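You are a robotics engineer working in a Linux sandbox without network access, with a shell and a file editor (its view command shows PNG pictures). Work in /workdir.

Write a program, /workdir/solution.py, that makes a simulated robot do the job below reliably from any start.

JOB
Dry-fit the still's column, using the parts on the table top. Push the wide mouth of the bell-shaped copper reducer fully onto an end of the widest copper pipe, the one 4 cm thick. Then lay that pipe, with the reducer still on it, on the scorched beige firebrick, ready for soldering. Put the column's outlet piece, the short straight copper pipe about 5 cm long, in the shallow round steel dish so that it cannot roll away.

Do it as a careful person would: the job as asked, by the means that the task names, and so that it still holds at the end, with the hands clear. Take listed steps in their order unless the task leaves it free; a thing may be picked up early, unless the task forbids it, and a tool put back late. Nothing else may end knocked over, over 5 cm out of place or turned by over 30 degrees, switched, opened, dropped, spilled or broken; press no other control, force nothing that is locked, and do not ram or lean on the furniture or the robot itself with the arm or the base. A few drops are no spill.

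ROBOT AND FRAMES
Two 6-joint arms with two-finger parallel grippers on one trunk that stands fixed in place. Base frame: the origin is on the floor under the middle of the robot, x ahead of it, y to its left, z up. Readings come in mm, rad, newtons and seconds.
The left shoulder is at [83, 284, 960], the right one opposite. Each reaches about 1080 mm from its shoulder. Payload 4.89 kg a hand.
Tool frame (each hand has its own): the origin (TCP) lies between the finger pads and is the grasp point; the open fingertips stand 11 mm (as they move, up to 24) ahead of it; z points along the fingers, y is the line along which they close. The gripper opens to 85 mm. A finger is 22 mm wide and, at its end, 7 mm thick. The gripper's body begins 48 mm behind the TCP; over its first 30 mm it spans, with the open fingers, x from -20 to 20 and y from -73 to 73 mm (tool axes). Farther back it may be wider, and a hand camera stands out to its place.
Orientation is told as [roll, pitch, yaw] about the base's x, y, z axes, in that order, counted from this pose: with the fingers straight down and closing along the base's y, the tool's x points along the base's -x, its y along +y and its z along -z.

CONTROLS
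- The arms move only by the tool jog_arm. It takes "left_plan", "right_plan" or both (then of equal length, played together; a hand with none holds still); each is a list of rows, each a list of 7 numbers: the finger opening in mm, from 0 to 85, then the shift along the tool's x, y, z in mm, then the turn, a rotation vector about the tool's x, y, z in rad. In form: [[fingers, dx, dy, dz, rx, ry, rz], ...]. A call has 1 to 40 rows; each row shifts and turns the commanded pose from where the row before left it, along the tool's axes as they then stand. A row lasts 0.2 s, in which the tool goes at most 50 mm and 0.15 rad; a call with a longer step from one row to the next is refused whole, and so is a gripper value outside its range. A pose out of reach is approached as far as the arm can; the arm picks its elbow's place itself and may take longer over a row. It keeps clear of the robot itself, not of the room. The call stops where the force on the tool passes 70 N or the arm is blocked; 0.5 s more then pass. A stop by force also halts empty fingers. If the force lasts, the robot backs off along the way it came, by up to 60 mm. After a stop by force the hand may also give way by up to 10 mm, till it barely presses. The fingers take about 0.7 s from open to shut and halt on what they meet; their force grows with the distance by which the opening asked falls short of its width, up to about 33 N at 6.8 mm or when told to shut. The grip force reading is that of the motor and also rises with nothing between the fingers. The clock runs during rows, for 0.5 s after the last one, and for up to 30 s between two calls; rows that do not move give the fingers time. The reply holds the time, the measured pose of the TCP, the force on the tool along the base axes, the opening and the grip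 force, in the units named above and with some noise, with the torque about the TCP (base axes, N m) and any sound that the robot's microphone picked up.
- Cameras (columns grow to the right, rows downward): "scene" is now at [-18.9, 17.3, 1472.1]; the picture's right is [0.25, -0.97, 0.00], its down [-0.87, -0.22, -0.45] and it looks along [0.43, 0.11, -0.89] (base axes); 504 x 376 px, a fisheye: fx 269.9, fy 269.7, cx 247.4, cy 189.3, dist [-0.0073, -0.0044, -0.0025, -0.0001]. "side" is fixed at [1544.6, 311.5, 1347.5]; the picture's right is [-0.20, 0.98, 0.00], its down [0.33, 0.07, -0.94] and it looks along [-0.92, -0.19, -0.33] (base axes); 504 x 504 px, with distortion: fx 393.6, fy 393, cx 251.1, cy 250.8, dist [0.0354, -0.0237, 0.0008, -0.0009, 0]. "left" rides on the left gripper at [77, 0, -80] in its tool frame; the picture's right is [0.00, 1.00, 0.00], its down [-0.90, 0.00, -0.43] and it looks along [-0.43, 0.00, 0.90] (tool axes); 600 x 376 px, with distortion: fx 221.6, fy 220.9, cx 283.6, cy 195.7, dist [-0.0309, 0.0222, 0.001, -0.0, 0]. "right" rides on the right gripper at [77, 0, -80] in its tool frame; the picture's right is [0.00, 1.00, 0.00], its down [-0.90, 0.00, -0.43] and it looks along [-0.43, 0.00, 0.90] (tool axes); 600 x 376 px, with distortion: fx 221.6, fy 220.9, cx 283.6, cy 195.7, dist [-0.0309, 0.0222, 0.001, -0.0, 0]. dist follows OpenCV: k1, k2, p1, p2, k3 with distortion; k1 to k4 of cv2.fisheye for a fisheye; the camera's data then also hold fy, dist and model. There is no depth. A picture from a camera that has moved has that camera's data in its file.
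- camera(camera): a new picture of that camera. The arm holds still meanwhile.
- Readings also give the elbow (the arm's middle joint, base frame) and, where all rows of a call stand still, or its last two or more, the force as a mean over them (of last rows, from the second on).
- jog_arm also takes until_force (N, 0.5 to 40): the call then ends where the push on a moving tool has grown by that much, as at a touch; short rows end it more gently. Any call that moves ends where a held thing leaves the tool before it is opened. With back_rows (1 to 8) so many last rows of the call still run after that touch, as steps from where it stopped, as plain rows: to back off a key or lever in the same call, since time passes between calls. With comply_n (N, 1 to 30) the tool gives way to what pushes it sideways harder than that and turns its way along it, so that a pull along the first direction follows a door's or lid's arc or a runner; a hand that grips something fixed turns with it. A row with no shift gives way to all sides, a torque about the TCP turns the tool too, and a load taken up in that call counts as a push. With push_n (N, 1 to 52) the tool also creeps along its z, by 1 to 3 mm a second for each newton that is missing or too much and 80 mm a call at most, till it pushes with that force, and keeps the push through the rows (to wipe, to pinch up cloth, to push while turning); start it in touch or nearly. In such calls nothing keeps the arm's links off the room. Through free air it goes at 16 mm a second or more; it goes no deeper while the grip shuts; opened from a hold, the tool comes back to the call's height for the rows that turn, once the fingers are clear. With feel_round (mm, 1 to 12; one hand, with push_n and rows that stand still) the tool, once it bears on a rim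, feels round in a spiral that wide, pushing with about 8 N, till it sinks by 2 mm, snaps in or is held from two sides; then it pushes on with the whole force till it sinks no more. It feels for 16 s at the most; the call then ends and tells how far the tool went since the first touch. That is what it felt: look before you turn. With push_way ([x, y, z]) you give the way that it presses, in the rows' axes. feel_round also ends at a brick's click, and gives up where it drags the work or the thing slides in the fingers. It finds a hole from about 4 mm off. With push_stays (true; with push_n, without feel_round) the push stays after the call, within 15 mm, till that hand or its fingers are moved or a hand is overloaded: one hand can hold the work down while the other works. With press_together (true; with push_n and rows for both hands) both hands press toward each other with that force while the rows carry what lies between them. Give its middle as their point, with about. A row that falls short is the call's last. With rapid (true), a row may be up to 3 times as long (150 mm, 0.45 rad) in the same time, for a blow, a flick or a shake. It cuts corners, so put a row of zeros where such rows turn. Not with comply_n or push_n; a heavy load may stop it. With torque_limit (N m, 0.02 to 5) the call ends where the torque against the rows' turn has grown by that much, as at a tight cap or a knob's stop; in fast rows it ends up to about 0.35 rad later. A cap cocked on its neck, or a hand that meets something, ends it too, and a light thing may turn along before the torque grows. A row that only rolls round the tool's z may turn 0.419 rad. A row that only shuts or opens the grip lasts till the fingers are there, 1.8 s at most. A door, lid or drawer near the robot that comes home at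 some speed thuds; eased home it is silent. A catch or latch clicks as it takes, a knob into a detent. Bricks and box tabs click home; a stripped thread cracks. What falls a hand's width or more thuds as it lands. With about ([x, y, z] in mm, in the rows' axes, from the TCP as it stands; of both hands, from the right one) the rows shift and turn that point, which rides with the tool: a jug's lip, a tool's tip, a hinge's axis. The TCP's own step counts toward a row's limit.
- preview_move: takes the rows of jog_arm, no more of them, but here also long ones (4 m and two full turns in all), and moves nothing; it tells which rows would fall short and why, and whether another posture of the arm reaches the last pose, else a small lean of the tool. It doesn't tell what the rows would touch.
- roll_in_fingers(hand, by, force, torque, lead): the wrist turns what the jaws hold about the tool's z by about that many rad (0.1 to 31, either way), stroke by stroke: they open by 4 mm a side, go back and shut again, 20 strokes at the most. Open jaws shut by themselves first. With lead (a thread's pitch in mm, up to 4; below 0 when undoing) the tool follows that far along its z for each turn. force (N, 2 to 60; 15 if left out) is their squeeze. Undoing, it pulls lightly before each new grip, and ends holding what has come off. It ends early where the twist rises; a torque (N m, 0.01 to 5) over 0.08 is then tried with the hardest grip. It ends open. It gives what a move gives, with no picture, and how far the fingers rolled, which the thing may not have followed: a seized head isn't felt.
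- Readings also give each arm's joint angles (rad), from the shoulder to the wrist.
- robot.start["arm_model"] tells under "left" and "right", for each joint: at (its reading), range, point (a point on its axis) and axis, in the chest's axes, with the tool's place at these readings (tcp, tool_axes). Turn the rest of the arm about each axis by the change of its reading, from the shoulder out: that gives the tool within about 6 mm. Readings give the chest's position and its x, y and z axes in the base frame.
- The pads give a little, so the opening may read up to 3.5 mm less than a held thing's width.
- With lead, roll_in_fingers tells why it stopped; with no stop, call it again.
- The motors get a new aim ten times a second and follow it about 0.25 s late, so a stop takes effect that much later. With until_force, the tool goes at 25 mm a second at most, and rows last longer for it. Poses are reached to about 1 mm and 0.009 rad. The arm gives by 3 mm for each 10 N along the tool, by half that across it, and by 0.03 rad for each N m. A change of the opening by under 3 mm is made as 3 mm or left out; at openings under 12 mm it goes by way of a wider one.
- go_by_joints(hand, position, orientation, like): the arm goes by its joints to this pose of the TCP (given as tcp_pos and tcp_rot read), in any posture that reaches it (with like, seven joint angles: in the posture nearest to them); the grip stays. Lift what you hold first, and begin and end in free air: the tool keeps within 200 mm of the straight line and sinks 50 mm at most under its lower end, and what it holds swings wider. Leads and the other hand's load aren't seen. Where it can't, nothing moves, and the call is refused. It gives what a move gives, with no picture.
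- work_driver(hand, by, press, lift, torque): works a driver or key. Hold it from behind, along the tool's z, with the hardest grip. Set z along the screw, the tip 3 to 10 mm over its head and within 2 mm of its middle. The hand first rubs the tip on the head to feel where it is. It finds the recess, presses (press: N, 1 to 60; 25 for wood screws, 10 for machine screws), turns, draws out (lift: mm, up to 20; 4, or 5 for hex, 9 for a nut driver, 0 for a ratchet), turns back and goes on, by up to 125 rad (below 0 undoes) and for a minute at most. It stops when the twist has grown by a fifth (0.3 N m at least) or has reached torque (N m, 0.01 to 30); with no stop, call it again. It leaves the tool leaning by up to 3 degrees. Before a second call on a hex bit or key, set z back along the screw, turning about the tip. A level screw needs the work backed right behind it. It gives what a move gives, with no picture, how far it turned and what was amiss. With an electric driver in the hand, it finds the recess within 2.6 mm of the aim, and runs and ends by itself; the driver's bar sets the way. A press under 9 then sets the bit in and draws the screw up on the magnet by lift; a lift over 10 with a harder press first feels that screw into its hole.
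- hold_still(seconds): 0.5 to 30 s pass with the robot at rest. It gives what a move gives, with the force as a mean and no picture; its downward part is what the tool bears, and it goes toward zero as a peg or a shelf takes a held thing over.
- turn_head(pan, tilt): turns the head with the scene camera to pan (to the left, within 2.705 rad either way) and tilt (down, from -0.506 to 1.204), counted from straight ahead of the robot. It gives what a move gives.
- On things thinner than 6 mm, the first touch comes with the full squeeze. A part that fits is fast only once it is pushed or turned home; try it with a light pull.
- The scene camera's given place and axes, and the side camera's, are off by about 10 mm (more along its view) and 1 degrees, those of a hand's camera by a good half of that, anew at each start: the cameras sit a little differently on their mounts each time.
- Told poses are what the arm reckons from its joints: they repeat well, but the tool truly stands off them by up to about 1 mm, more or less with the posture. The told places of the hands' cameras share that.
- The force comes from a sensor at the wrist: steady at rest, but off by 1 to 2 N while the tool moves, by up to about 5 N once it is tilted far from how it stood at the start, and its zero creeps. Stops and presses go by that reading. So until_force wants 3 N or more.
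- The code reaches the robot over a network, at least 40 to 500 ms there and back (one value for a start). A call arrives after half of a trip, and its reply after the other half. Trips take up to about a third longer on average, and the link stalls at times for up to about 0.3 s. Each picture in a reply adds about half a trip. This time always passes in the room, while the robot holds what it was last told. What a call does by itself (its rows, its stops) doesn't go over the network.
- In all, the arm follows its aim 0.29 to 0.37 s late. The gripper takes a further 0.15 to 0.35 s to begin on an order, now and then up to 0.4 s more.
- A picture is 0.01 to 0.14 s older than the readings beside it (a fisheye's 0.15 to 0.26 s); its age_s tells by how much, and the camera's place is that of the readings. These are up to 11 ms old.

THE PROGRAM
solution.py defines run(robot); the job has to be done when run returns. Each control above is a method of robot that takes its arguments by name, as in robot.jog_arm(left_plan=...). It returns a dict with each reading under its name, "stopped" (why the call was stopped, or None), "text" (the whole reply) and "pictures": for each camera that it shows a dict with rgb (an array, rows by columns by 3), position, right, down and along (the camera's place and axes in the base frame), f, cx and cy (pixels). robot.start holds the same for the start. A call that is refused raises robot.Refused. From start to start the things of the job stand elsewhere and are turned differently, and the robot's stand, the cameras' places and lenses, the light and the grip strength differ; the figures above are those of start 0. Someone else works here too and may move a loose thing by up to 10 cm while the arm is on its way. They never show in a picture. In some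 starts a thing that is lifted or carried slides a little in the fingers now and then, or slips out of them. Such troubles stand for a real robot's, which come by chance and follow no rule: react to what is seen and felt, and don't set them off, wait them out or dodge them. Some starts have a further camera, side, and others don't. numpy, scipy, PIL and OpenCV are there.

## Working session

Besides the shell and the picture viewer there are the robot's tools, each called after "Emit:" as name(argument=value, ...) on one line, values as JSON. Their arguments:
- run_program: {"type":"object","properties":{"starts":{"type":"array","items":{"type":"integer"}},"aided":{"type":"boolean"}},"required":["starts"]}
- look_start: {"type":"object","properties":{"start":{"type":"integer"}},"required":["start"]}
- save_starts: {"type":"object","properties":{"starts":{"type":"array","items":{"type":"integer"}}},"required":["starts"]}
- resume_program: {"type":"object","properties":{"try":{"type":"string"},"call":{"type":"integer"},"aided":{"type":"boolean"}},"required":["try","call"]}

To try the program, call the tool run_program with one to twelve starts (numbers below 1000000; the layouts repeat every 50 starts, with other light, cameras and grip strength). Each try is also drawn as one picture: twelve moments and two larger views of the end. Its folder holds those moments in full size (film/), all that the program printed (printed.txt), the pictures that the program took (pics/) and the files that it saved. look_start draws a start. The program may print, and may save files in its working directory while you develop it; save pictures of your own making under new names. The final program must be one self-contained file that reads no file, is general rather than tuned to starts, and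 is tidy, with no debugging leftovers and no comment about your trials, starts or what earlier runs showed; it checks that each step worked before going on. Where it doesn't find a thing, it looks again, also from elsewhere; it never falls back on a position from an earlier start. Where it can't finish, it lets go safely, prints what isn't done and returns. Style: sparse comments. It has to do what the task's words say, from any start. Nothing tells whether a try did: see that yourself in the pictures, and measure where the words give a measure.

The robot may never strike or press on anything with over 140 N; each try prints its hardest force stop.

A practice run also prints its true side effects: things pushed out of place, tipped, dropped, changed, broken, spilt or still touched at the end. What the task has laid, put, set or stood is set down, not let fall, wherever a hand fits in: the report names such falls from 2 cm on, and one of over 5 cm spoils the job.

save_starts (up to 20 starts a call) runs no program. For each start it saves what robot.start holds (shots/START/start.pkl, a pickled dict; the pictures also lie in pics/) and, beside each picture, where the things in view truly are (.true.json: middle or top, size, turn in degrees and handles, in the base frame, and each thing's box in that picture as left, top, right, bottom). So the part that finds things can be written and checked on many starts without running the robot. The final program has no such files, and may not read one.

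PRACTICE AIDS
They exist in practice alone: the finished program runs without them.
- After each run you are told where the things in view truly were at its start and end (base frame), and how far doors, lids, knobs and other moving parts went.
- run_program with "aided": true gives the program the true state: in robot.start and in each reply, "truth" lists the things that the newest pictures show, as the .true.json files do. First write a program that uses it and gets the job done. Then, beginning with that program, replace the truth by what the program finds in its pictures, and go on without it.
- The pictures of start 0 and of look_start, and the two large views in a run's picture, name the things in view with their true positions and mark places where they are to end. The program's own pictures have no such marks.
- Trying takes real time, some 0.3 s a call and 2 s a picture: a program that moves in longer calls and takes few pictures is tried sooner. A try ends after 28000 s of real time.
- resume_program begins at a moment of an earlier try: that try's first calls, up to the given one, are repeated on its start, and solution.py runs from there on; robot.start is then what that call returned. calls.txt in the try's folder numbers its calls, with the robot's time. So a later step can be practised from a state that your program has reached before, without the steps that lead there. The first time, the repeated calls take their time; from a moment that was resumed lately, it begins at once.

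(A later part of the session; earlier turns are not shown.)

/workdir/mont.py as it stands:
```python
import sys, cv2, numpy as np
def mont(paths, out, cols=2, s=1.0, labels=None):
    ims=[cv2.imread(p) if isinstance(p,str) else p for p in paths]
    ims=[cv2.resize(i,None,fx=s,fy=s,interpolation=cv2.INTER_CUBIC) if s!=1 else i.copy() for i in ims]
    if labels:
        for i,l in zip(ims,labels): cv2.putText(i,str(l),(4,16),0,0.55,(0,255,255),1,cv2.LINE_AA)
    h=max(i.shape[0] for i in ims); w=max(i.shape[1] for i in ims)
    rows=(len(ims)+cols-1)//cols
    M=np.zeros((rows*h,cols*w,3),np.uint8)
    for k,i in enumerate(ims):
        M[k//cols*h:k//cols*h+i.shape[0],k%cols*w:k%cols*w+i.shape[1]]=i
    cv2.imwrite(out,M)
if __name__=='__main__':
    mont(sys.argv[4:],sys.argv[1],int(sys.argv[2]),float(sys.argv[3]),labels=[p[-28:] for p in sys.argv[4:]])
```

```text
    95.2 inhand [16.9 -0.3  2.8] [ 0.97  0.   -0.25] gap 40.5 gf 35.3 F [-4.1, -13.3, -4.9]
   dist 162.0
  push 33.4 [2.0, 18.7, 0.2] [-3.6, -18.0, -5.3]
F20 98.7 inhand [-16.7   0.1   3.5] [ 0.99  0.   -0.17] gap 44.0 gf 35.8 F [2.0, 18.7, 0.2]
    98.7 inhand [17.3  0.   2.5] [ 0.97  0.   -0.26] gap 40.5 gf 36.3 F [-3.6, -18.0, -5.3]
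   dist 162.0
   heard: snap 102.3
  push 35.4 [2.7, 22.1, -0.3] [-4.2, -20.8, -4.9]
F23 102.3 inhand [-16.8   0.6   3.2] [ 0.98  0.   -0.19] gap 44.0 gf 35.6 F [2.7, 22.1, -0.3]
    102.3 inhand [17.5  0.   2.7] [ 0.97  0.   -0.26] gap 40.5 gf 35.6 F [-4.2, -20.8, -4.9]
   dist 161.0
free 111.5 inhand [16.9 -0.6  2.3] [ 0.97 -0.   -0.25] gap 40.5 gf 36.1 F [-0.9, 0.2, -5.4]
over 121.1 inhand [17.6 -0.8  2.3] [ 0.97 -0.   -0.25] gap 40.5 gf 36.1 F [-1.1, -0.4, -5.9]
   stopped: stopped in row 13 (right hand): the force on the tool changed by as much as was asked; the commanded pose now 
down 125.3 inhand [17.5 -0.2  2.6] [ 0.97 -0.   -0.25] gap 40.5 gf 36.0 F [-1.1, 0.0, -2.5]
grip 147.6 inhand [ 0.4  0.4 18.5] [ 1.    0.   -0.01] gap 15.1 gf 36.2 F [-0.5, 0.1, 1.0]
lift 150.1 inhand [ 0.3  0.  18.5] [ 1.   -0.01 -0.  ] gap 15.1 gf 35.5 F [-0.4, 0.1, -0.1]
over 155.7 inhand [ 0.3 -0.3 17.9] [ 1.  0. -0.] gap 15.1 gf 35.9 F [-0.3, 0.2, 0.2]
   stopped: stopped in row 3 (left hand): the force on the tool changed by as much as was asked; the commanded pose now li
down 159.8 inhand [ 0.1  0.3 18.5] [ 1.  0. -0.] gap 15.1 gf 36.1 F [-0.3, 0.1, 1.9]
{'name': 'wide copper pipe', 'centre': [600.0, -376.0, 942.0], 'size': [41.0, 41.0, 309.0], 'yaw': 0.0, 'tilt': 90, 'foot_top_z': [922.0, 963.0]} {'name': 'copper reducer coupling', 'centre': [600.0, -215.0, 942.0], 'size': [44.0, 44.0, 68.0], 'yaw': 0.0, 'tilt': 90, 'foot_top_z': [920.0, 965.0]} {'name': 'short copper pipe', 'centre': [586.0, 489.0, 912.0], 'size': [15.0, 15.0, 46.0], 'yaw': -5.0, 'tilt': 90, 'foot_top_z': [905.0, 920.0]}

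start 9: the program ran to its end; ended at 163 s after 107 calls; force stops 0; side effects: none; picture: runs/011_start9/film.png
truly, at the start (base frame, mm): wide copper pipe middle [703.0, -13.0, 911.0], turned -94.0 degrees; firebrick top [600.0, -380.0, 922.0], turned 90.0 degrees; short copper pipe middle [864.0, 230.0, 898.0], turned -5.0 degrees; steel parts dish middle [586.0, 469.0, 912.0], turned -92.0 degrees; medium copper pipe middle [626.0, 242.0, 901.0], turned -23.0 degrees; 29 cm thin copper pipe middle [688.0, 204.0, 898.0], turned -22.0 degrees; seventh bend of the large copper sheet middle [728.0, 247.0, 890.0], turned to 0.0 degrees (shut 0.0, open 45.0); large copper sheet middle [728.0, 191.0, 890.0], turned 90.0 degrees; eighth bend of the large copper sheet middle [728.0, 304.0, 890.0], turned to -0.0 degrees (shut 0.0, open 45.0); sixth bend of the large copper sheet middle [728.0, 134.0, 890.0], turned to 0.0 degrees (shut 0.0, open 45.0); ninth bend of the large copper sheet middle [728.0, 361.0, 890.0], turned to -0.0 degrees (shut 0.0, open 45.0); fifth bend of the large copper sheet middle [728.0, 77.0, 890.0], turned to -0.0 degrees (shut 0.0, open 45.0); tenth bend of the large copper sheet middle [728.0, 418.0, 890.0], turned to -0.0 degrees (shut 0.0, open 45.0); copper tee middle [727.0, 463.0, 909.0], turned -40.0 degrees; copper reducer coupling middle [774.0, 64.0, 911.0], turned -109.0 degrees; copper tee middle [752.0, 442.0, 902.0], turned -35.0 degrees
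truly, at the end (base frame, mm): wide copper pipe middle [599.0, -375.0, 942.0], turned 0.0 degrees; firebrick top [600.0, -380.0, 922.0], turned 90.0 degrees; short copper pipe middle [586.0, 470.0, 912.0], turned -5.0 degrees; steel parts dish middle [586.0, 469.0, 912.0], turned -92.0 degrees; copper tee middle [729.0, 461.0, 909.0], turned -39.0 degrees; firebrick middle [600.0, -380.0, 906.0], turned 90.0 degrees; copper reducer coupling middle [599.0, -215.0, 942.0], turned 0.0 degrees; eleventh bend of the large copper sheet middle [728.0, 474.0, 890.0], turned to -0.0 degrees (shut 0.0, open 45.0); tenth bend of the large copper sheet middle [728.0, 418.0, 890.0], turned to -0.0 degrees (shut 0.0, open 45.0); copper tee middle [752.0, 442.0, 902.0], turned -35.0 degrees; twelfth bend of the large copper sheet middle [728.0, 531.0, 890.0], turned to -0.0 degrees (shut 0.0, open 45.0); ninth bend of the large copper sheet middle [728.0, 361.0, 890.0], turned to -0.0 degrees (shut 0.0, open 45.0); flat copper ring middle [558.0, 676.0, 890.0], turned 90.0 degrees; eighth bend of the large copper sheet middle [728.0, 304.0, 890.0], turned to -0.0 degrees (shut 0.0, open 45.0); medium copper pipe middle [626.0, 242.0, 902.0], turned -23.0 degrees; right-angle copper elbow middle [819.0, 469.0, 900.0], turned 28.0 degrees
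truly, parts that move: seventh bend of the large copper sheet turns from 0 (shut) to 45 (open) degrees: 0 at the start, 0 to 0 on the way, 0 at the end; eighth bend of the large copper sheet turns from 0 (shut) to 45 (open) degrees: -0 at the start, -0 to -0 on the way, -0 at the end; sixth bend of the large copper sheet turns from 0 (shut) to 45 (open) degrees: 0 at the start, 0 to 0 on the way, 0 at the end; ninth bend of the large copper sheet turns from 0 (shut) to 45 (open) degrees: -0 at the start, -0 to -0 on the way, -0 at the end; fifth bend of the large copper sheet turns from 0 (shut) to 45 (open) degrees: -0 at the start, -0 to -0 on the way, -0 at the end; tenth bend of the large copper sheet turns from 0 (shut) to 45 (open) degrees: -0 at the start, -0 to -0 on the way, -0 at the end; first bend of the large copper sheet turns from 0 (shut) to 45 (open) degrees: -0 at the start, -0 to -0 on the way, -0 at the end; eleventh bend of the large copper sheet turns from 0 (shut) to 45 (open) degrees: -0 at the start, -0 to -0 on the way, -0 at the end
.5 gf 43.5 F [1.2, -1.1, -4.1]
  push 1.4 [-0.6, 0.8, -0.7] [1.2, -1.2, -4.4]
  push 4.4 [-3.7, 3.9, 0.6] [3.7, -5.2, -5.9]
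  push 15.1 [2.0, 1.6, -0.9] [-1.8, -2.1, -4.5]
  push 27.0 [3.4, 1.8, -1.0] [-3.4, -2.5, -4.4]
F10 88.7 inhand [-17.1   0.2   5.6] [ 0.97 -0.   -0.25] gap 44.0 gf 43.0 F [3.4, 1.8, -1.0]
    88.7 inhand [14.6 -0.2  2.9] [ 0.97 -0.   -0.26] gap 40.5 gf 44.1 F [-3.4, -2.5, -4.4]
   dist 162.0
  push 32.1 [2.8, 15.1, -0.6] [-3.0, -15.8, -4.6]
F16 92.1 inhand [-16.1   0.2   5.9] [ 0.97  0.   -0.25] gap 44.0 gf 43.6 F [2.8, 15.1, -0.6]
    92.1 inhand [15.  -0.   2.9] [ 0.97 -0.01 -0.25] gap 40.5 gf 44.1 F [-3.0, -15.8, -4.6]
   dist 161.0
  push 34.1 [2.2, 20.0, 0.2] [-2.6, -21.0, -4.7]
F20 95.5 inhand [-16.3   0.5   5.4] [ 0.97  0.   -0.24] gap 44.0 gf 43.5 F [2.2, 20.0, 0.2]
    95.5 inhand [15.2  0.6  2.8] [ 0.97 -0.01 -0.25] gap 40.5 gf 44.2 F [-2.6, -21.0, -4.7]
   dist 161.0
   heard: snap 99.0
  push 36.0 [2.9, 22.6, -0.8] [-3.1, -24.1, -4.9]
F23 99.0 inhand [-17.1  -0.2   5.6] [ 0.97 -0.01 -0.25] gap 44.0 gf 43.1 F [2.9, 22.6, -0.8]
    99.0 inhand [15.4  0.2  2.8] [ 0.97 -0.01 -0.25] gap 40.5 gf 43.6 F [-3.1, -24.1, -4.9]
   dist 161.0
free 107.5 inhand [14.9  0.4  2.6] [ 0.97  0.01 -0.26] gap 40.5 gf 44.4 F [0.8, -1.7, -5.2]
over 116.8 inhand [19.5  0.6  9.1] [ 0.97  0.   -0.22] gap 40.7 gf 43.7 F [1.2, -1.6, -5.3]
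   stopped: stopped in row 10 (right hand): the force on the tool changed by as much as was asked; the commanded pose now 
down 120.1 inhand [18.3  0.   8. ] [ 0.97  0.   -0.25] gap 40.7 gf 44.0 F [0.8, -1.0, -4.2]
grip 141.4 inhand [-0.2 -0.4 18.6] [ 1.   -0.01  0.  ] gap 15.3 gf 43.9 F [-0.7, -0.8, 0.4]
lift 143.7 inhand [-0.5 -0.5 16.6] [1. 0. 0.] gap 15.3 gf 44.2 F [-0.5, -0.3, -0.5]
over 148.9 inhand [-0.5 -0.4 17.4] [ 1.  0. -0.] gap 15.3 gf 43.8 F [-0.4, -0.1, 0.0]
   stopped: stopped in row 4 (left hand): the force on the tool changed by as much as was asked; the commanded pose now li
down 152.7 inhand [ 0.1  0.3 17.5] [ 1.    0.   -0.01] gap 15.3 gf 44.4 F [0.0, 0.2, 0.9]
{'name': 'wide copper pipe', 'centre': [599.0, -375.0, 942.0], 'size': [41.0, 41.0, 309.0], 'yaw': 0.0, 'tilt': 90, 'foot_top_z': [922.0, 963.0]} {'name': 'copper reducer coupling', 'centre': [599.0, -215.0, 942.0], 'size': [44.0, 44.0, 68.0], 'yaw': 0.0, 'tilt': 90, 'foot_top_z': [920.0, 965.0]} {'name': 'short copper pipe', 'centre': [586.0, 470.0, 912.0], 'size': [15.0, 15.0, 46.0], 'yaw': -5.0, 'tilt': 90, 'foot_top_z': [905.0, 920.0]}

start 10: the program ran to its end; ended at 139 s after 107 calls; force stops 0; side effects: none; picture: runs/011_start10/film.png
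truly, at the start (base frame, mm): wide copper pipe middle [653.0, -13.0, 911.0], turned -94.0 degrees; firebrick top [550.0, -380.0, 922.0], turned 90.0 degrees; short copper pipe middle [814.0, 230.0, 898.0], turned -5.0 degrees; steel parts dish middle [535.0, 473.0, 912.0], turned 74.0 degrees; first bend of the large copper sheet middle [678.0, -150.0, 890.0], turned to -0.0 degrees (shut 0.0, open 45.0); second bend of the large copper sheet middle [678.0, -93.0, 890.0], turned to -0.0 degrees (shut 0.0, open 45.0); medium copper pipe middle [576.0, 242.0, 901.0], turned -23.0 degrees; third bend of the large copper sheet middle [678.0, -36.0, 890.0], turned to 0.0 degrees (shut 0.0, open 45.0); fourth bend of the large copper sheet middle [678.0, 21.0, 890.0], turned to -0.0 degrees (shut 0.0, open 45.0); 29 cm thin copper pipe middle [638.0, 204.0, 898.0], turned -22.0 degrees; eighth bend of the large copper sheet middle [678.0, 304.0, 890.0], turned to -0.0 degrees (shut 0.0, open 45.0); firebrick middle [550.0, -380.0, 906.0], turned 90.0 degrees; seventh bend of the large copper sheet middle [678.0, 247.0, 890.0], turned to 0.0 degrees (shut 0.0, open 45.0); copper reducer coupling middle [724.0, 64.0, 911.0], turned -109.0 degrees; ninth bend of the large copper sheet middle [678.0, 361.0, 890.0], turned to -0.0 degrees (shut 0.0, open 45.0); fifth bend of the large copper sheet middle [678.0, 77.0, 890.0], turned to -0.0 degrees (shut 0.0, open 45.0)
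truly, at the end (base frame, mm): wide copper pipe middle [551.0, -375.0, 942.0], turned 0.0 degrees; firebrick top [550.0, -380.0, 922.0], turned 90.0 degrees; short copper pipe middle [535.0, 471.0, 912.0], turned -5.0 degrees; steel parts dish middle [535.0, 473.0, 912.0], turned 74.0 degrees; copper tee middle [677.0, 463.0, 909.0], turned -40.0 degrees; firebrick middle [550.0, -380.0, 906.0], turned 90.0 degrees; copper reducer coupling middle [550.0, -214.0, 942.0], turned 0.0 degrees; eleventh bend of the large copper sheet middle [678.0, 474.0, 890.0], turned to -0.0 degrees (shut 0.0, open 45.0); tenth bend of the large copper sheet middle [678.0, 418.0, 890.0], turned to -0.0 degrees (shut 0.0, open 45.0); copper tee middle [702.0, 442.0, 902.0], turned -35.0 degrees; twelfth bend of the large copper sheet middle [678.0, 531.0, 890.0], turned to -0.0 degrees (shut 0.0, open 45.0); ninth bend of the large copper sheet middle [678.0, 361.0, 890.0], turned to -0.0 degrees (shut 0.0, open 45.0); flat copper ring middle [508.0, 676.0, 890.0], turned 90.0 degrees; eighth bend of the large copper sheet middle [678.0, 304.0, 890.0], turned to -0.0 degrees (shut 0.0, open 45.0); medium copper pipe middle [576.0, 242.0, 901.0], turned -23.0 degrees; right-angle copper elbow middle [769.0, 469.0, 900.0], turned 28.0 degrees
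truly, parts that move: first bend of the large copper sheet turns from 0 (shut) to 45 (open) degrees: -0 at the start, -0 to -0 on the way, -0 at the end; second bend of the large copper sheet turns from 0 (shut) to 45 (open) degrees: -0 at the start, -0 to -0 on the way, -0 at the end; third bend of the large copper sheet turns from 0 (shut) to 45 (open) degrees: 0 at the start, 0 to 0 on the way, 0 at the end; fourth bend of the large copper sheet turns from 0 (shut) to 45 (open) degrees: -0 at the start, -0 to -0 on the way, -0 at the end; eighth bend of the large copper sheet turns from 0 (shut) to 45 (open) degrees: -0 at the start, -0 to -0 on the way, -0 at the end; seventh bend of the large copper sheet turns from 0 (shut) to 45 (open) degrees: 0 at the start, 0 to 0 on the way, 0 at the end; ninth bend of the large copper sheet turns from 0 (shut) to 45 (open) degrees: -0 at the start, -0 to -0 on the way, -0 at the end; fifth bend of the large copper sheet turns from 0 (shut) to 45 (open) degrees: -0 at the start, -0 to -0 on the way, -0 at the end
F [-0.8, 0.5, -3.9]
  push 2.3 [0.5, 1.5, -1.0] [-0.9, -0.6, -3.9]
  push 3.8 [-3.9, 3.9, 0.1] [3.6, -3.5, -4.9]
  push 13.9 [2.7, 1.1, 0.5] [-3.4, -0.7, -4.4]
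  push 28.4 [3.6, 5.4, -0.3] [-4.5, -5.1, -4.9]
F10 75.9 inhand [-16.2  -0.6   3.9] [ 0.99 -0.   -0.17] gap 44.0 gf 38.3 F [3.6, 5.4, -0.3]
    75.9 inhand [15.4 -0.4  1.8] [ 0.97 -0.01 -0.26] gap 40.5 gf 38.1 F [-4.5, -5.1, -4.9]
   dist 161.0
  push 31.9 [2.6, 14.6, -0.1] [-3.1, -14.1, -4.8]
F16 78.9 inhand [-16.6  -0.4   4.5] [ 0.99 -0.   -0.17] gap 44.0 gf 38.9 F [2.6, 14.6, -0.1]
    78.9 inhand [16.   0.1  2. ] [ 0.96  0.01 -0.27] gap 40.5 gf 38.8 F [-3.1, -14.1, -4.8]
   dist 162.0
  push 33.6 [3.0, 19.6, -0.5] [-3.4, -18.9, -4.9]
F20 82.0 inhand [-16.3  -0.5   4.3] [ 0.99 -0.   -0.17] gap 44.0 gf 39.1 F [3.0, 19.6, -0.5]
    82.0 inhand [15.5  0.1  2.3] [ 0.96 -0.01 -0.27] gap 40.5 gf 39.0 F [-3.4, -18.9, -4.9]
   dist 161.0
   heard: snap 85.0
  push 35.9 [3.2, 22.2, 0.7] [-3.3, -21.7, -5.4]
F23 85.0 inhand [-16.6  -0.4   4.2] [ 0.98 -0.   -0.19] gap 44.0 gf 38.6 F [3.2, 22.2, 0.7]
    85.0 inhand [16.5  0.4  2.1] [ 0.96 -0.01 -0.26] gap 40.5 gf 38.6 F [-3.3, -21.7, -5.4]
   dist 161.0
free 91.9 inhand [15.6  0.1  2.2] [ 0.97  0.   -0.26] gap 40.5 gf 38.8 F [-0.8, 0.8, -5.0]
over 100.1 inhand [16.6  0.1  5.8] [ 0.96  0.   -0.28] gap 40.8 gf 38.6 F [-0.2, 0.1, -4.9]
   stopped: stopped in row 11 (right hand): the force on the tool changed by as much as was asked; the commanded pose now 
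down 103.1 inhand [17.1  0.3  6.7] [ 0.97  0.   -0.26] gap 40.8 gf 39.0 F [-0.8, 0.3, -4.7]
grip 120.7 inhand [ 0.5 -0.2 18.5] [ 1.    0.01 -0.01] gap 15.1 gf 39.5 F [0.4, 0.1, 0.6]
lift 122.5 inhand [ 1.3  0.1 17.5] [ 1.    0.   -0.01] gap 15.1 gf 38.9 F [0.5, -0.3, -0.5]
over 126.7 inhand [ 1.8  0.3 18.3] [ 1.    0.01 -0.  ] gap 15.1 gf 38.9 F [0.7, -0.4, -0.7]
   stopped: stopped in row 3 (left hand): the force on the tool changed by as much as was asked; the commanded pose now li
down 129.9 inhand [ 1.6  0.8 18.3] [ 1.    0.01 -0.  ] gap 15.1 gf 39.1 F [0.0, -0.2, 0.8]
{'name': 'wide copper pipe', 'centre': [551.0, -375.0, 942.0], 'size': [41.0, 41.0, 309.0], 'yaw': 0.0, 'tilt': 90, 'foot_top_z': [922.0, 963.0]} {'name': 'copper reducer coupling', 'centre': [550.0, -214.0, 942.0], 'size': [44.0, 44.0, 68.0], 'yaw': 0.0, 'tilt': 90, 'foot_top_z': [920.0, 965.0]} {'name': 'short copper pipe', 'centre': [535.0, 471.0, 912.0], 'size': [15.0, 15.0, 46.0], 'yaw': -5.0, 'tilt': 90, 'foot_top_z': [905.0, 920.0]}
```

```bash
cd /workdir && grep -h -c . runs/011_*/printed.txt | tr '\n' ' '; grep -H "MOVED\|thud\|left the tool\|Traceback" runs/011_*/printed.txt | cut -c1-220; for s in 5 6 7; do echo == $s; head -16 runs/011_start$s/printed.txt | cut -c1-130; done
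```

```text
38 39 38 39 41 39 38 38 runs/011_start3/printed.txt:MOVED look wide copper pipe [703.  37. 911.] [646.0, 39.0, 911.0] -99.0 24.1
runs/011_start5/printed.txt:MOVED look wide copper pipe [703. -13. 911.] [670.0, -97.0, 911.0] 100.0 40.0
runs/011_start6/printed.txt:MOVED look wide copper pipe [703.  37. 911.] [766.0, 54.0, 911.0] -95.0 24.1
runs/011_start6/printed.txt:   stopped: stopped in row 7 (right hand): the held thing left the tool; the commanded pose is now the measured one
runs/011_start6/printed.txt:   heard: thud 107.3
runs/011_start7/printed.txt:MOVED at wide copper pipe [703.  37. 911.] [660.0, -44.0, 911.0] 79.0 45.9
== 5
grip 27.1 inhand [-17.1   1.5   3.9] [ 0.98 -0.   -0.18] gap 44.1 gf 37.8 F [0.1, 0.9, 2.6]
lift 28.6 inhand [-17.3   1.5   4.6] [ 0.98  0.   -0.18] gap 44.1 gf 37.5 F [0.3, 0.3, -1.9]
away 33.0 inhand [-16.9  -1.    6.2] [ 0.98 -0.   -0.2 ] gap 44.1 gf 37.8 F [-1.2, 0.4, -0.7]
MOVED look wide copper pipe [703. -13. 911.] [670.0, -97.0, 911.0] 100.0 40.0
grip 49.6 inhand [14.9  0.1  1.7] [-0.97 -0.    0.26] gap 40.5 gf 37.7 F [0.2, 1.2, 0.9]
lift 51.4 inhand [15.3  0.5  1.6] [-0.97 -0.    0.26] gap 40.5 gf 37.2 F [0.5, 1.5, -4.6]
posed 54.8 inhand [14.9  0.4  1.5] [-0.96 -0.02  0.28] gap 40.5 gf 37.6 F [1.0, 0.2, -4.1]
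joint 64.4 inhand [-16.9  -1.3   6.4] [ 0.98 -0.   -0.22] gap 44.1 gf 37.3 F [0.0, 0.0, -1.4]
joint 64.4 inhand [15.   0.5  1.1] [-0.96 -0.01  0.28] gap 40.5 gf 37.3 F [0.5, 0.2, -4.6]
  push -0.5 [-1.0, 1.8, -0.7] [1.4, -1.3, -5.5]
  push 2.5 [-4.7, 3.5, 0.4] [4.1, -2.6, -7.1]
  push 12.2 [1.7, 2.2, -1.0] [-0.8, 0.0, -7.5]
  push 23.7 [1.3, 1.8, -0.4] [-1.0, 0.3, -6.2]
F10 81.5 inhand [-17.3  -1.3   5.5] [ 0.98  0.   -0.22] gap 44.1 gf 37.5 F [1.3, 1.8, -0.4]
    81.5 inhand [15.5  0.4  1.8] [-0.97 -0.    0.26] gap 40.5 gf 37.4 F [-1.0, 0.3, -6.2]
   dist 165.0
== 6
MOVED look wide copper pipe [703.  37. 911.] [766.0, 54.0, 911.0] -95.0 24.1
grip 28.9 inhand [-16.7   0.1   3.3] [ 0.98 -0.   -0.18] gap 44.0 gf 34.6 F [0.5, 0.1, 0.6]
lift 30.8 inhand [-17.3   0.2   3.1] [ 0.98 -0.   -0.18] gap 44.0 gf 34.5 F [0.6, -0.4, -1.1]
away 35.5 inhand [-17.2  -0.1   3.6] [ 0.98  0.   -0.17] gap 44.0 gf 35.1 F [0.8, -0.3, -0.9]
grip 49.0 inhand [15.5  0.7  2.4] [ 0.97  0.   -0.26] gap 40.3 gf 34.7 F [-0.4, 0.1, 0.0]
lift 50.9 inhand [15.2 -0.1  2.4] [ 0.97  0.   -0.25] gap 40.3 gf 34.6 F [0.2, 0.2, -4.9]
posed 55.0 inhand [17.5 -0.4  7.7] [ 0.98 -0.   -0.19] gap 40.3 gf 35.0 F [-0.4, -0.5, -4.4]
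joint 64.4 inhand [-16.8   0.2   3.3] [ 0.98  0.   -0.17] gap 44.0 gf 34.6 F [0.4, -0.4, -1.3]
joint 64.4 inhand [17.4 -0.3  7.6] [ 0.98  0.   -0.19] gap 40.3 gf 34.8 F [0.1, 0.4, -4.6]
  push 2.0 [0.4, 2.2, -0.5] [0.1, -0.9, -4.8]
  push 3.8 [-3.2, 3.2, 1.0] [3.1, -3.5, -6.8]
  push 13.3 [3.7, 0.2, 0.0] [-3.3, 0.3, -5.6]
  push 29.2 [3.3, 7.3, 0.6] [-2.9, -6.9, -5.8]
F10 82.9 inhand [-16.8   0.6   3.7] [ 0.98  0.   -0.17] gap 44.0 gf 34.2 F [3.3, 7.3, 0.6]
    82.9 inhand [17.6 -0.7  7.5] [ 0.98  0.01 -0.18] gap 40.3 gf 35.2 F [-2.9, -6.9, -5.8]
   dist 161.4
== 7
grip 28.3 inhand [-16.6  -0.1   2.7] [ 0.98  0.   -0.18] gap 43.9 gf 38.6 F [0.7, 0.0, 0.7]
lift 30.6 inhand [-16.8  -0.2   2.6] [ 0.98 -0.01 -0.18] gap 43.9 gf 38.4 F [0.0, -0.5, -1.3]
away 35.2 inhand [-16.2  -0.2   3.2] [ 0.99  0.   -0.17] gap 43.9 gf 37.9 F [0.2, 0.1, -0.6]
MOVED at wide copper pipe [703.  37. 911.] [660.0, -44.0, 911.0] 79.0 45.9
grip 59.6 inhand [15.6 -1.1  2.6] [-0.97  0.01  0.26] gap 40.7 gf 38.6 F [-0.5, -0.5, 1.6]
lift 61.6 inhand [15.8 -0.5  2.4] [-0.97  0.01  0.25] gap 40.7 gf 38.7 F [0.0, 0.1, -3.7]
posed 66.2 inhand [17.1 -0.4  2.3] [-0.97  0.    0.26] gap 40.7 gf 38.7 F [0.8, 0.6, -5.6]
joint 76.1 inhand [-16.5  -0.    3.2] [ 0.99  0.   -0.17] gap 43.9 gf 38.6 F [-0.8, 0.3, -1.0]
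joint 76.1 inhand [17.  -0.2  1.8] [-0.97  0.    0.26] gap 40.7 gf 37.9 F [0.7, -0.1, -5.4]
  push 2.0 [-0.1, 2.6, -1.5] [1.0, -2.4, -5.0]
  push 3.1 [-4.0, 3.3, -0.7] [4.2, -3.7, -5.3]
  push 12.0 [2.1, 0.8, -0.9] [-1.6, -1.0, -5.4]
  push 28.5 [2.8, 6.6, -1.6] [-2.3, -6.4, -4.9]
F10 94.9 inhand [-16.5   0.1   3. ] [ 0.99  0.   -0.17] gap 43.9 gf 39.0 F [2.8, 6.6, -1.6]
    94.9 inhand [17.1 -0.3  1.9] [-0.97 -0.    0.26] gap 40.7 gf 38.7 F [-2.3, -6.4, -4.9]
   dist 162.0
```

```bash
cd /workdir && cat > dat.py <<'E'
import pickle,numpy as np,glob,cv2
def load(run):
    return pickle.load(open(f'/workdir/runs/{run}/rec.pkl','rb'))
RUNS=['010_start1']+[f'011_start{i}' for i in range(3,11)]
def bgr(e): return np.ascontiguousarray(np.asarray(e['pic']['rgb'])[...,::-1])
E
python3 - <<'E'
from dat import *
from mont import mont
d=load('011_start5')
print([(i,e['cam'][0],e['tag'][:14]) for i,e in enumerate(d['log'])])
print({k:v for k,v in d['log'][0]['pic'].items() if k!='rgb'})
ims=[bgr(e) for e in d['log'][:8]]
mont(ims,'tmp/a.png',2,1.25,labels=list(range(8)))
E
```

```text
[(0, 'l', 'survey'), (1, 'r', 'survey'), (2, 'l', 'survey'), (3, 'r', 'survey'), (4, 'l', 'survey'), (5, 'r', 'survey'), (6, 'l', 'survey'), (7, 'r', 'survey'), (8, 'l', 'look copper re'), (9, 'l', 'look copper re'), (10, 'l', 'look copper re'), (11, 'l', 'at copper redu'), (12, 'l', 'grip copper re'), (13, 'l', 'held copper re'), (14, 'l', 'held copper re'), (15, 'r', 'look wide copp'), (16, 'r', 'look wide copp'), (17, 'r', 'look wide copp'), (18, 'r', 'look wide copp'), (19, 'r', 'look wide copp'), (20, 'r', 'look wide copp'), (21, 'r', 'at wide copper'), (22, 'r', 'grip wide copp'), (23, 'r', 'held wide copp'), (24, 'r', 'held wide copp'), (25, 'l', 'joint'), (26, 'l', 'joint'), (27, 'l', 'joint'),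 (28, 'l', 'in'), (29, 'l', 'pushed'), (30, 'l', 'pushed'), (31, 'l', 'pushed'), (32, 'l', 'pushed'), (33, 'l', 'released'), (34, 'l', 'assembly'), (35, 'l', 'assembly'), (36, 'r', 'brick'), (37, 'r', 'brick'), (38, 'r', 'down'), (39, 'r', 'released'), (40, 'r', 'laid'), (41, 'r', 'laid'), (42, 'l', 'look short cop'), (43, 'l', 'look short cop'), (44, 'l', 'look short cop'), (45, 'l', 'at short coppe'), (46, 'l', 'grip short cop'), (47, 'l', 'held short cop'), (48, 'l', 'dish'), (49, 'l', 'dish'), (50, 'l', 'down'), (51, 'l', 'put'), (52, 'r', 'laid')]
{'position': array([ 482.5,  450.1, 1159.4]), 'right': array([1.e-03, 1.e+00, 3.e-04]), 'down': array([ 0.9042, -0.001 ,  0.4272]), 'along': array([ 4.272e-01, -1.000e-04, -9.042e-01]), 'f': 221.6, 'cx': 283.6, 'cy': 195.7, 'fy': 220.9, 'dist': array([-0.0309,  0.0222,  0.001 , -0.    ,  0.    ]), 'model': 'radial', 'age_s': 0.046}
```

View /workdir/tmp/a.png

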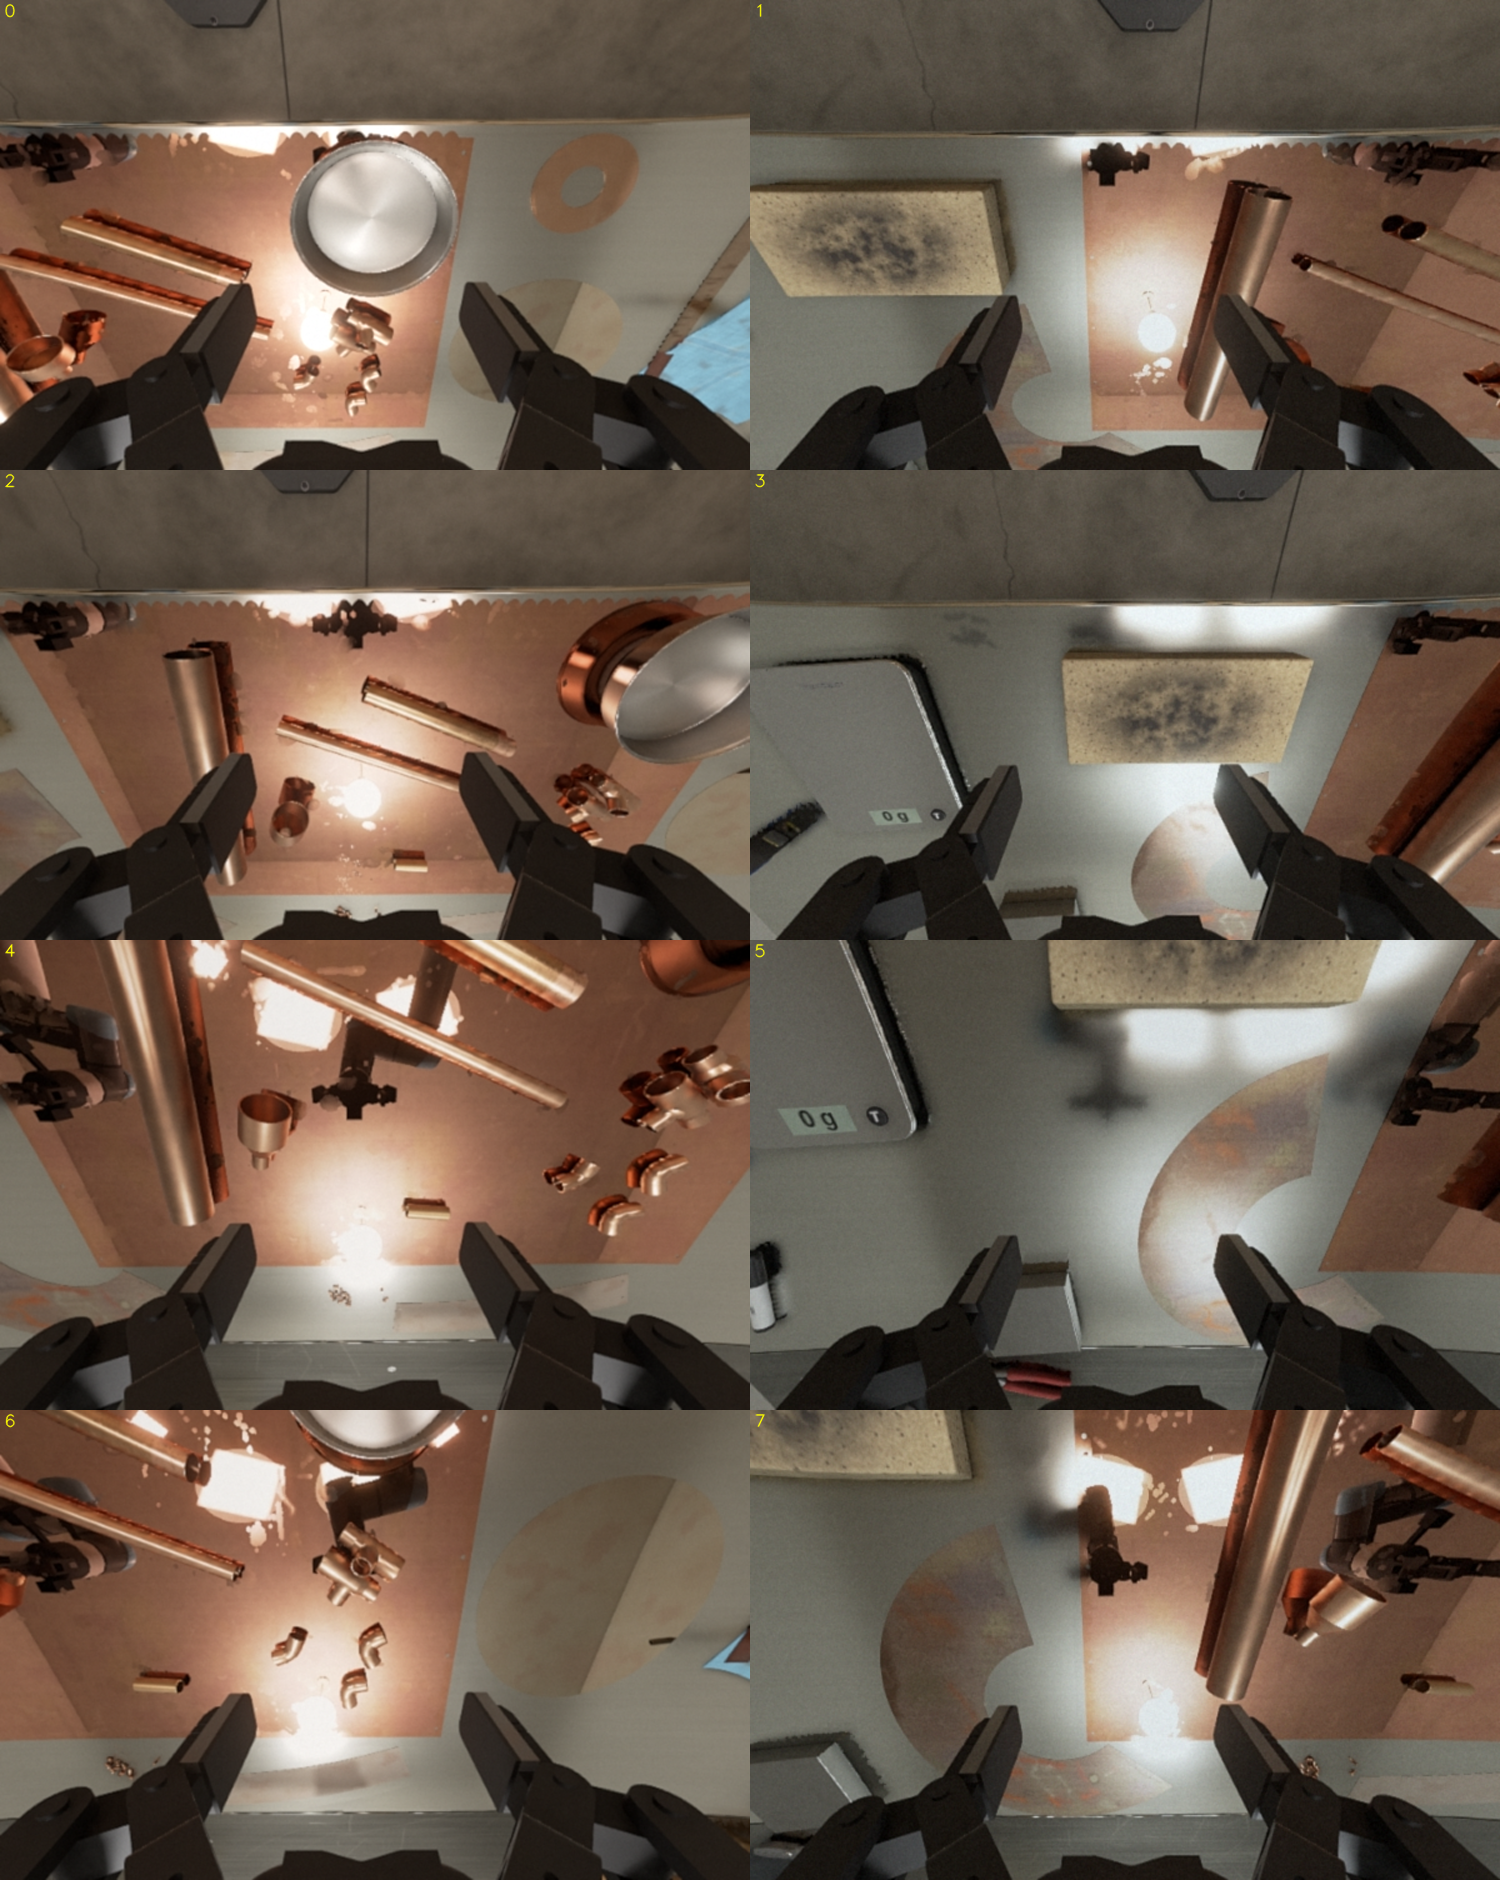

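```bash
cd /workdir
python3 - <<'E'
from dat import *
from mont import mont
ims=[]
for r in ['011_start3','011_start6','011_start8','011_start10']:
    d=load(r)
    L=[bgr(e) for e in d['log'] if e['tag']=='survey' and e['cam']=='left']
    ims.append(cv2.convertScaleAbs(np.max(L,0)[200:],alpha=1.6))
mont(ims,'tmp/a.png',1,2.2)
for r in RUNS:
    d=load(r)
    for c in('left','right'):
        p=d['start']['pictures'][c]; print(r,c,p['f'],p['fy'],p['cx'],p['cy'],p['dist'])
E
```

```text
010_start1 left 221.6 220.9 283.6 195.7 [-0.0309  0.0222  0.001  -0.      0.    ]
010_start1 right 221.6 220.9 283.6 195.7 [-0.0309  0.0222  0.001  -0.      0.    ]
011_start3 left 221.6 220.9 283.6 195.7 [-0.0309  0.0222  0.001  -0.      0.    ]
011_start3 right 221.6 220.9 283.6 195.7 [-0.0309  0.0222  0.001  -0.      0.    ]
011_start4 left 221.6 220.9 283.6 195.7 [-0.0309  0.0222  0.001  -0.      0.    ]
011_start4 right 221.6 220.9 283.6 195.7 [-0.0309  0.0222  0.001  -0.      0.    ]
011_start5 left 221.6 220.9 283.6 195.7 [-0.0309  0.0222  0.001  -0.      0.    ]
011_start5 right 221.6 220.9 283.6 195.7 [-0.0309  0.0222  0.001  -0.      0.    ]
011_start6 left 221.6 220.9 283.6 195.7 [-0.0309  0.0222  0.001  -0.      0.    ]
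011_start6 right 221.6 220.9 283.6 195.7 [-0.0309  0.0222  0.001  -0.      0.    ]
011_start7 left 221.6 220.9 283.6 195.7 [-0.0309  0.0222  0.001  -0.      0.    ]
011_start7 right 221.6 220.9 283.6 195.7 [-0.0309  0.0222  0.001  -0.      0.    ]
011_start8 left 221.6 220.9 283.6 195.7 [-0.0309  0.0222  0.001  -0.      0.    ]
011_start8 right 221.6 220.9 283.6 195.7 [-0.0309  0.0222  0.001  -0.      0.    ]
011_start9 left 221.6 220.9 283.6 195.7 [-0.0309  0.0222  0.001  -0.      0.    ]
011_start9 right 221.6 220.9 283.6 195.7 [-0.0309  0.0222  0.001  -0.      0.    ]
011_start10 left 221.6 220.9 283.6 195.7 [-0.0309  0.0222  0.001  -0.      0.    ]
011_start10 right 221.6 220.9 283.6 195.7 [-0.0309  0.0222  0.001  -0.      0.    ]
```

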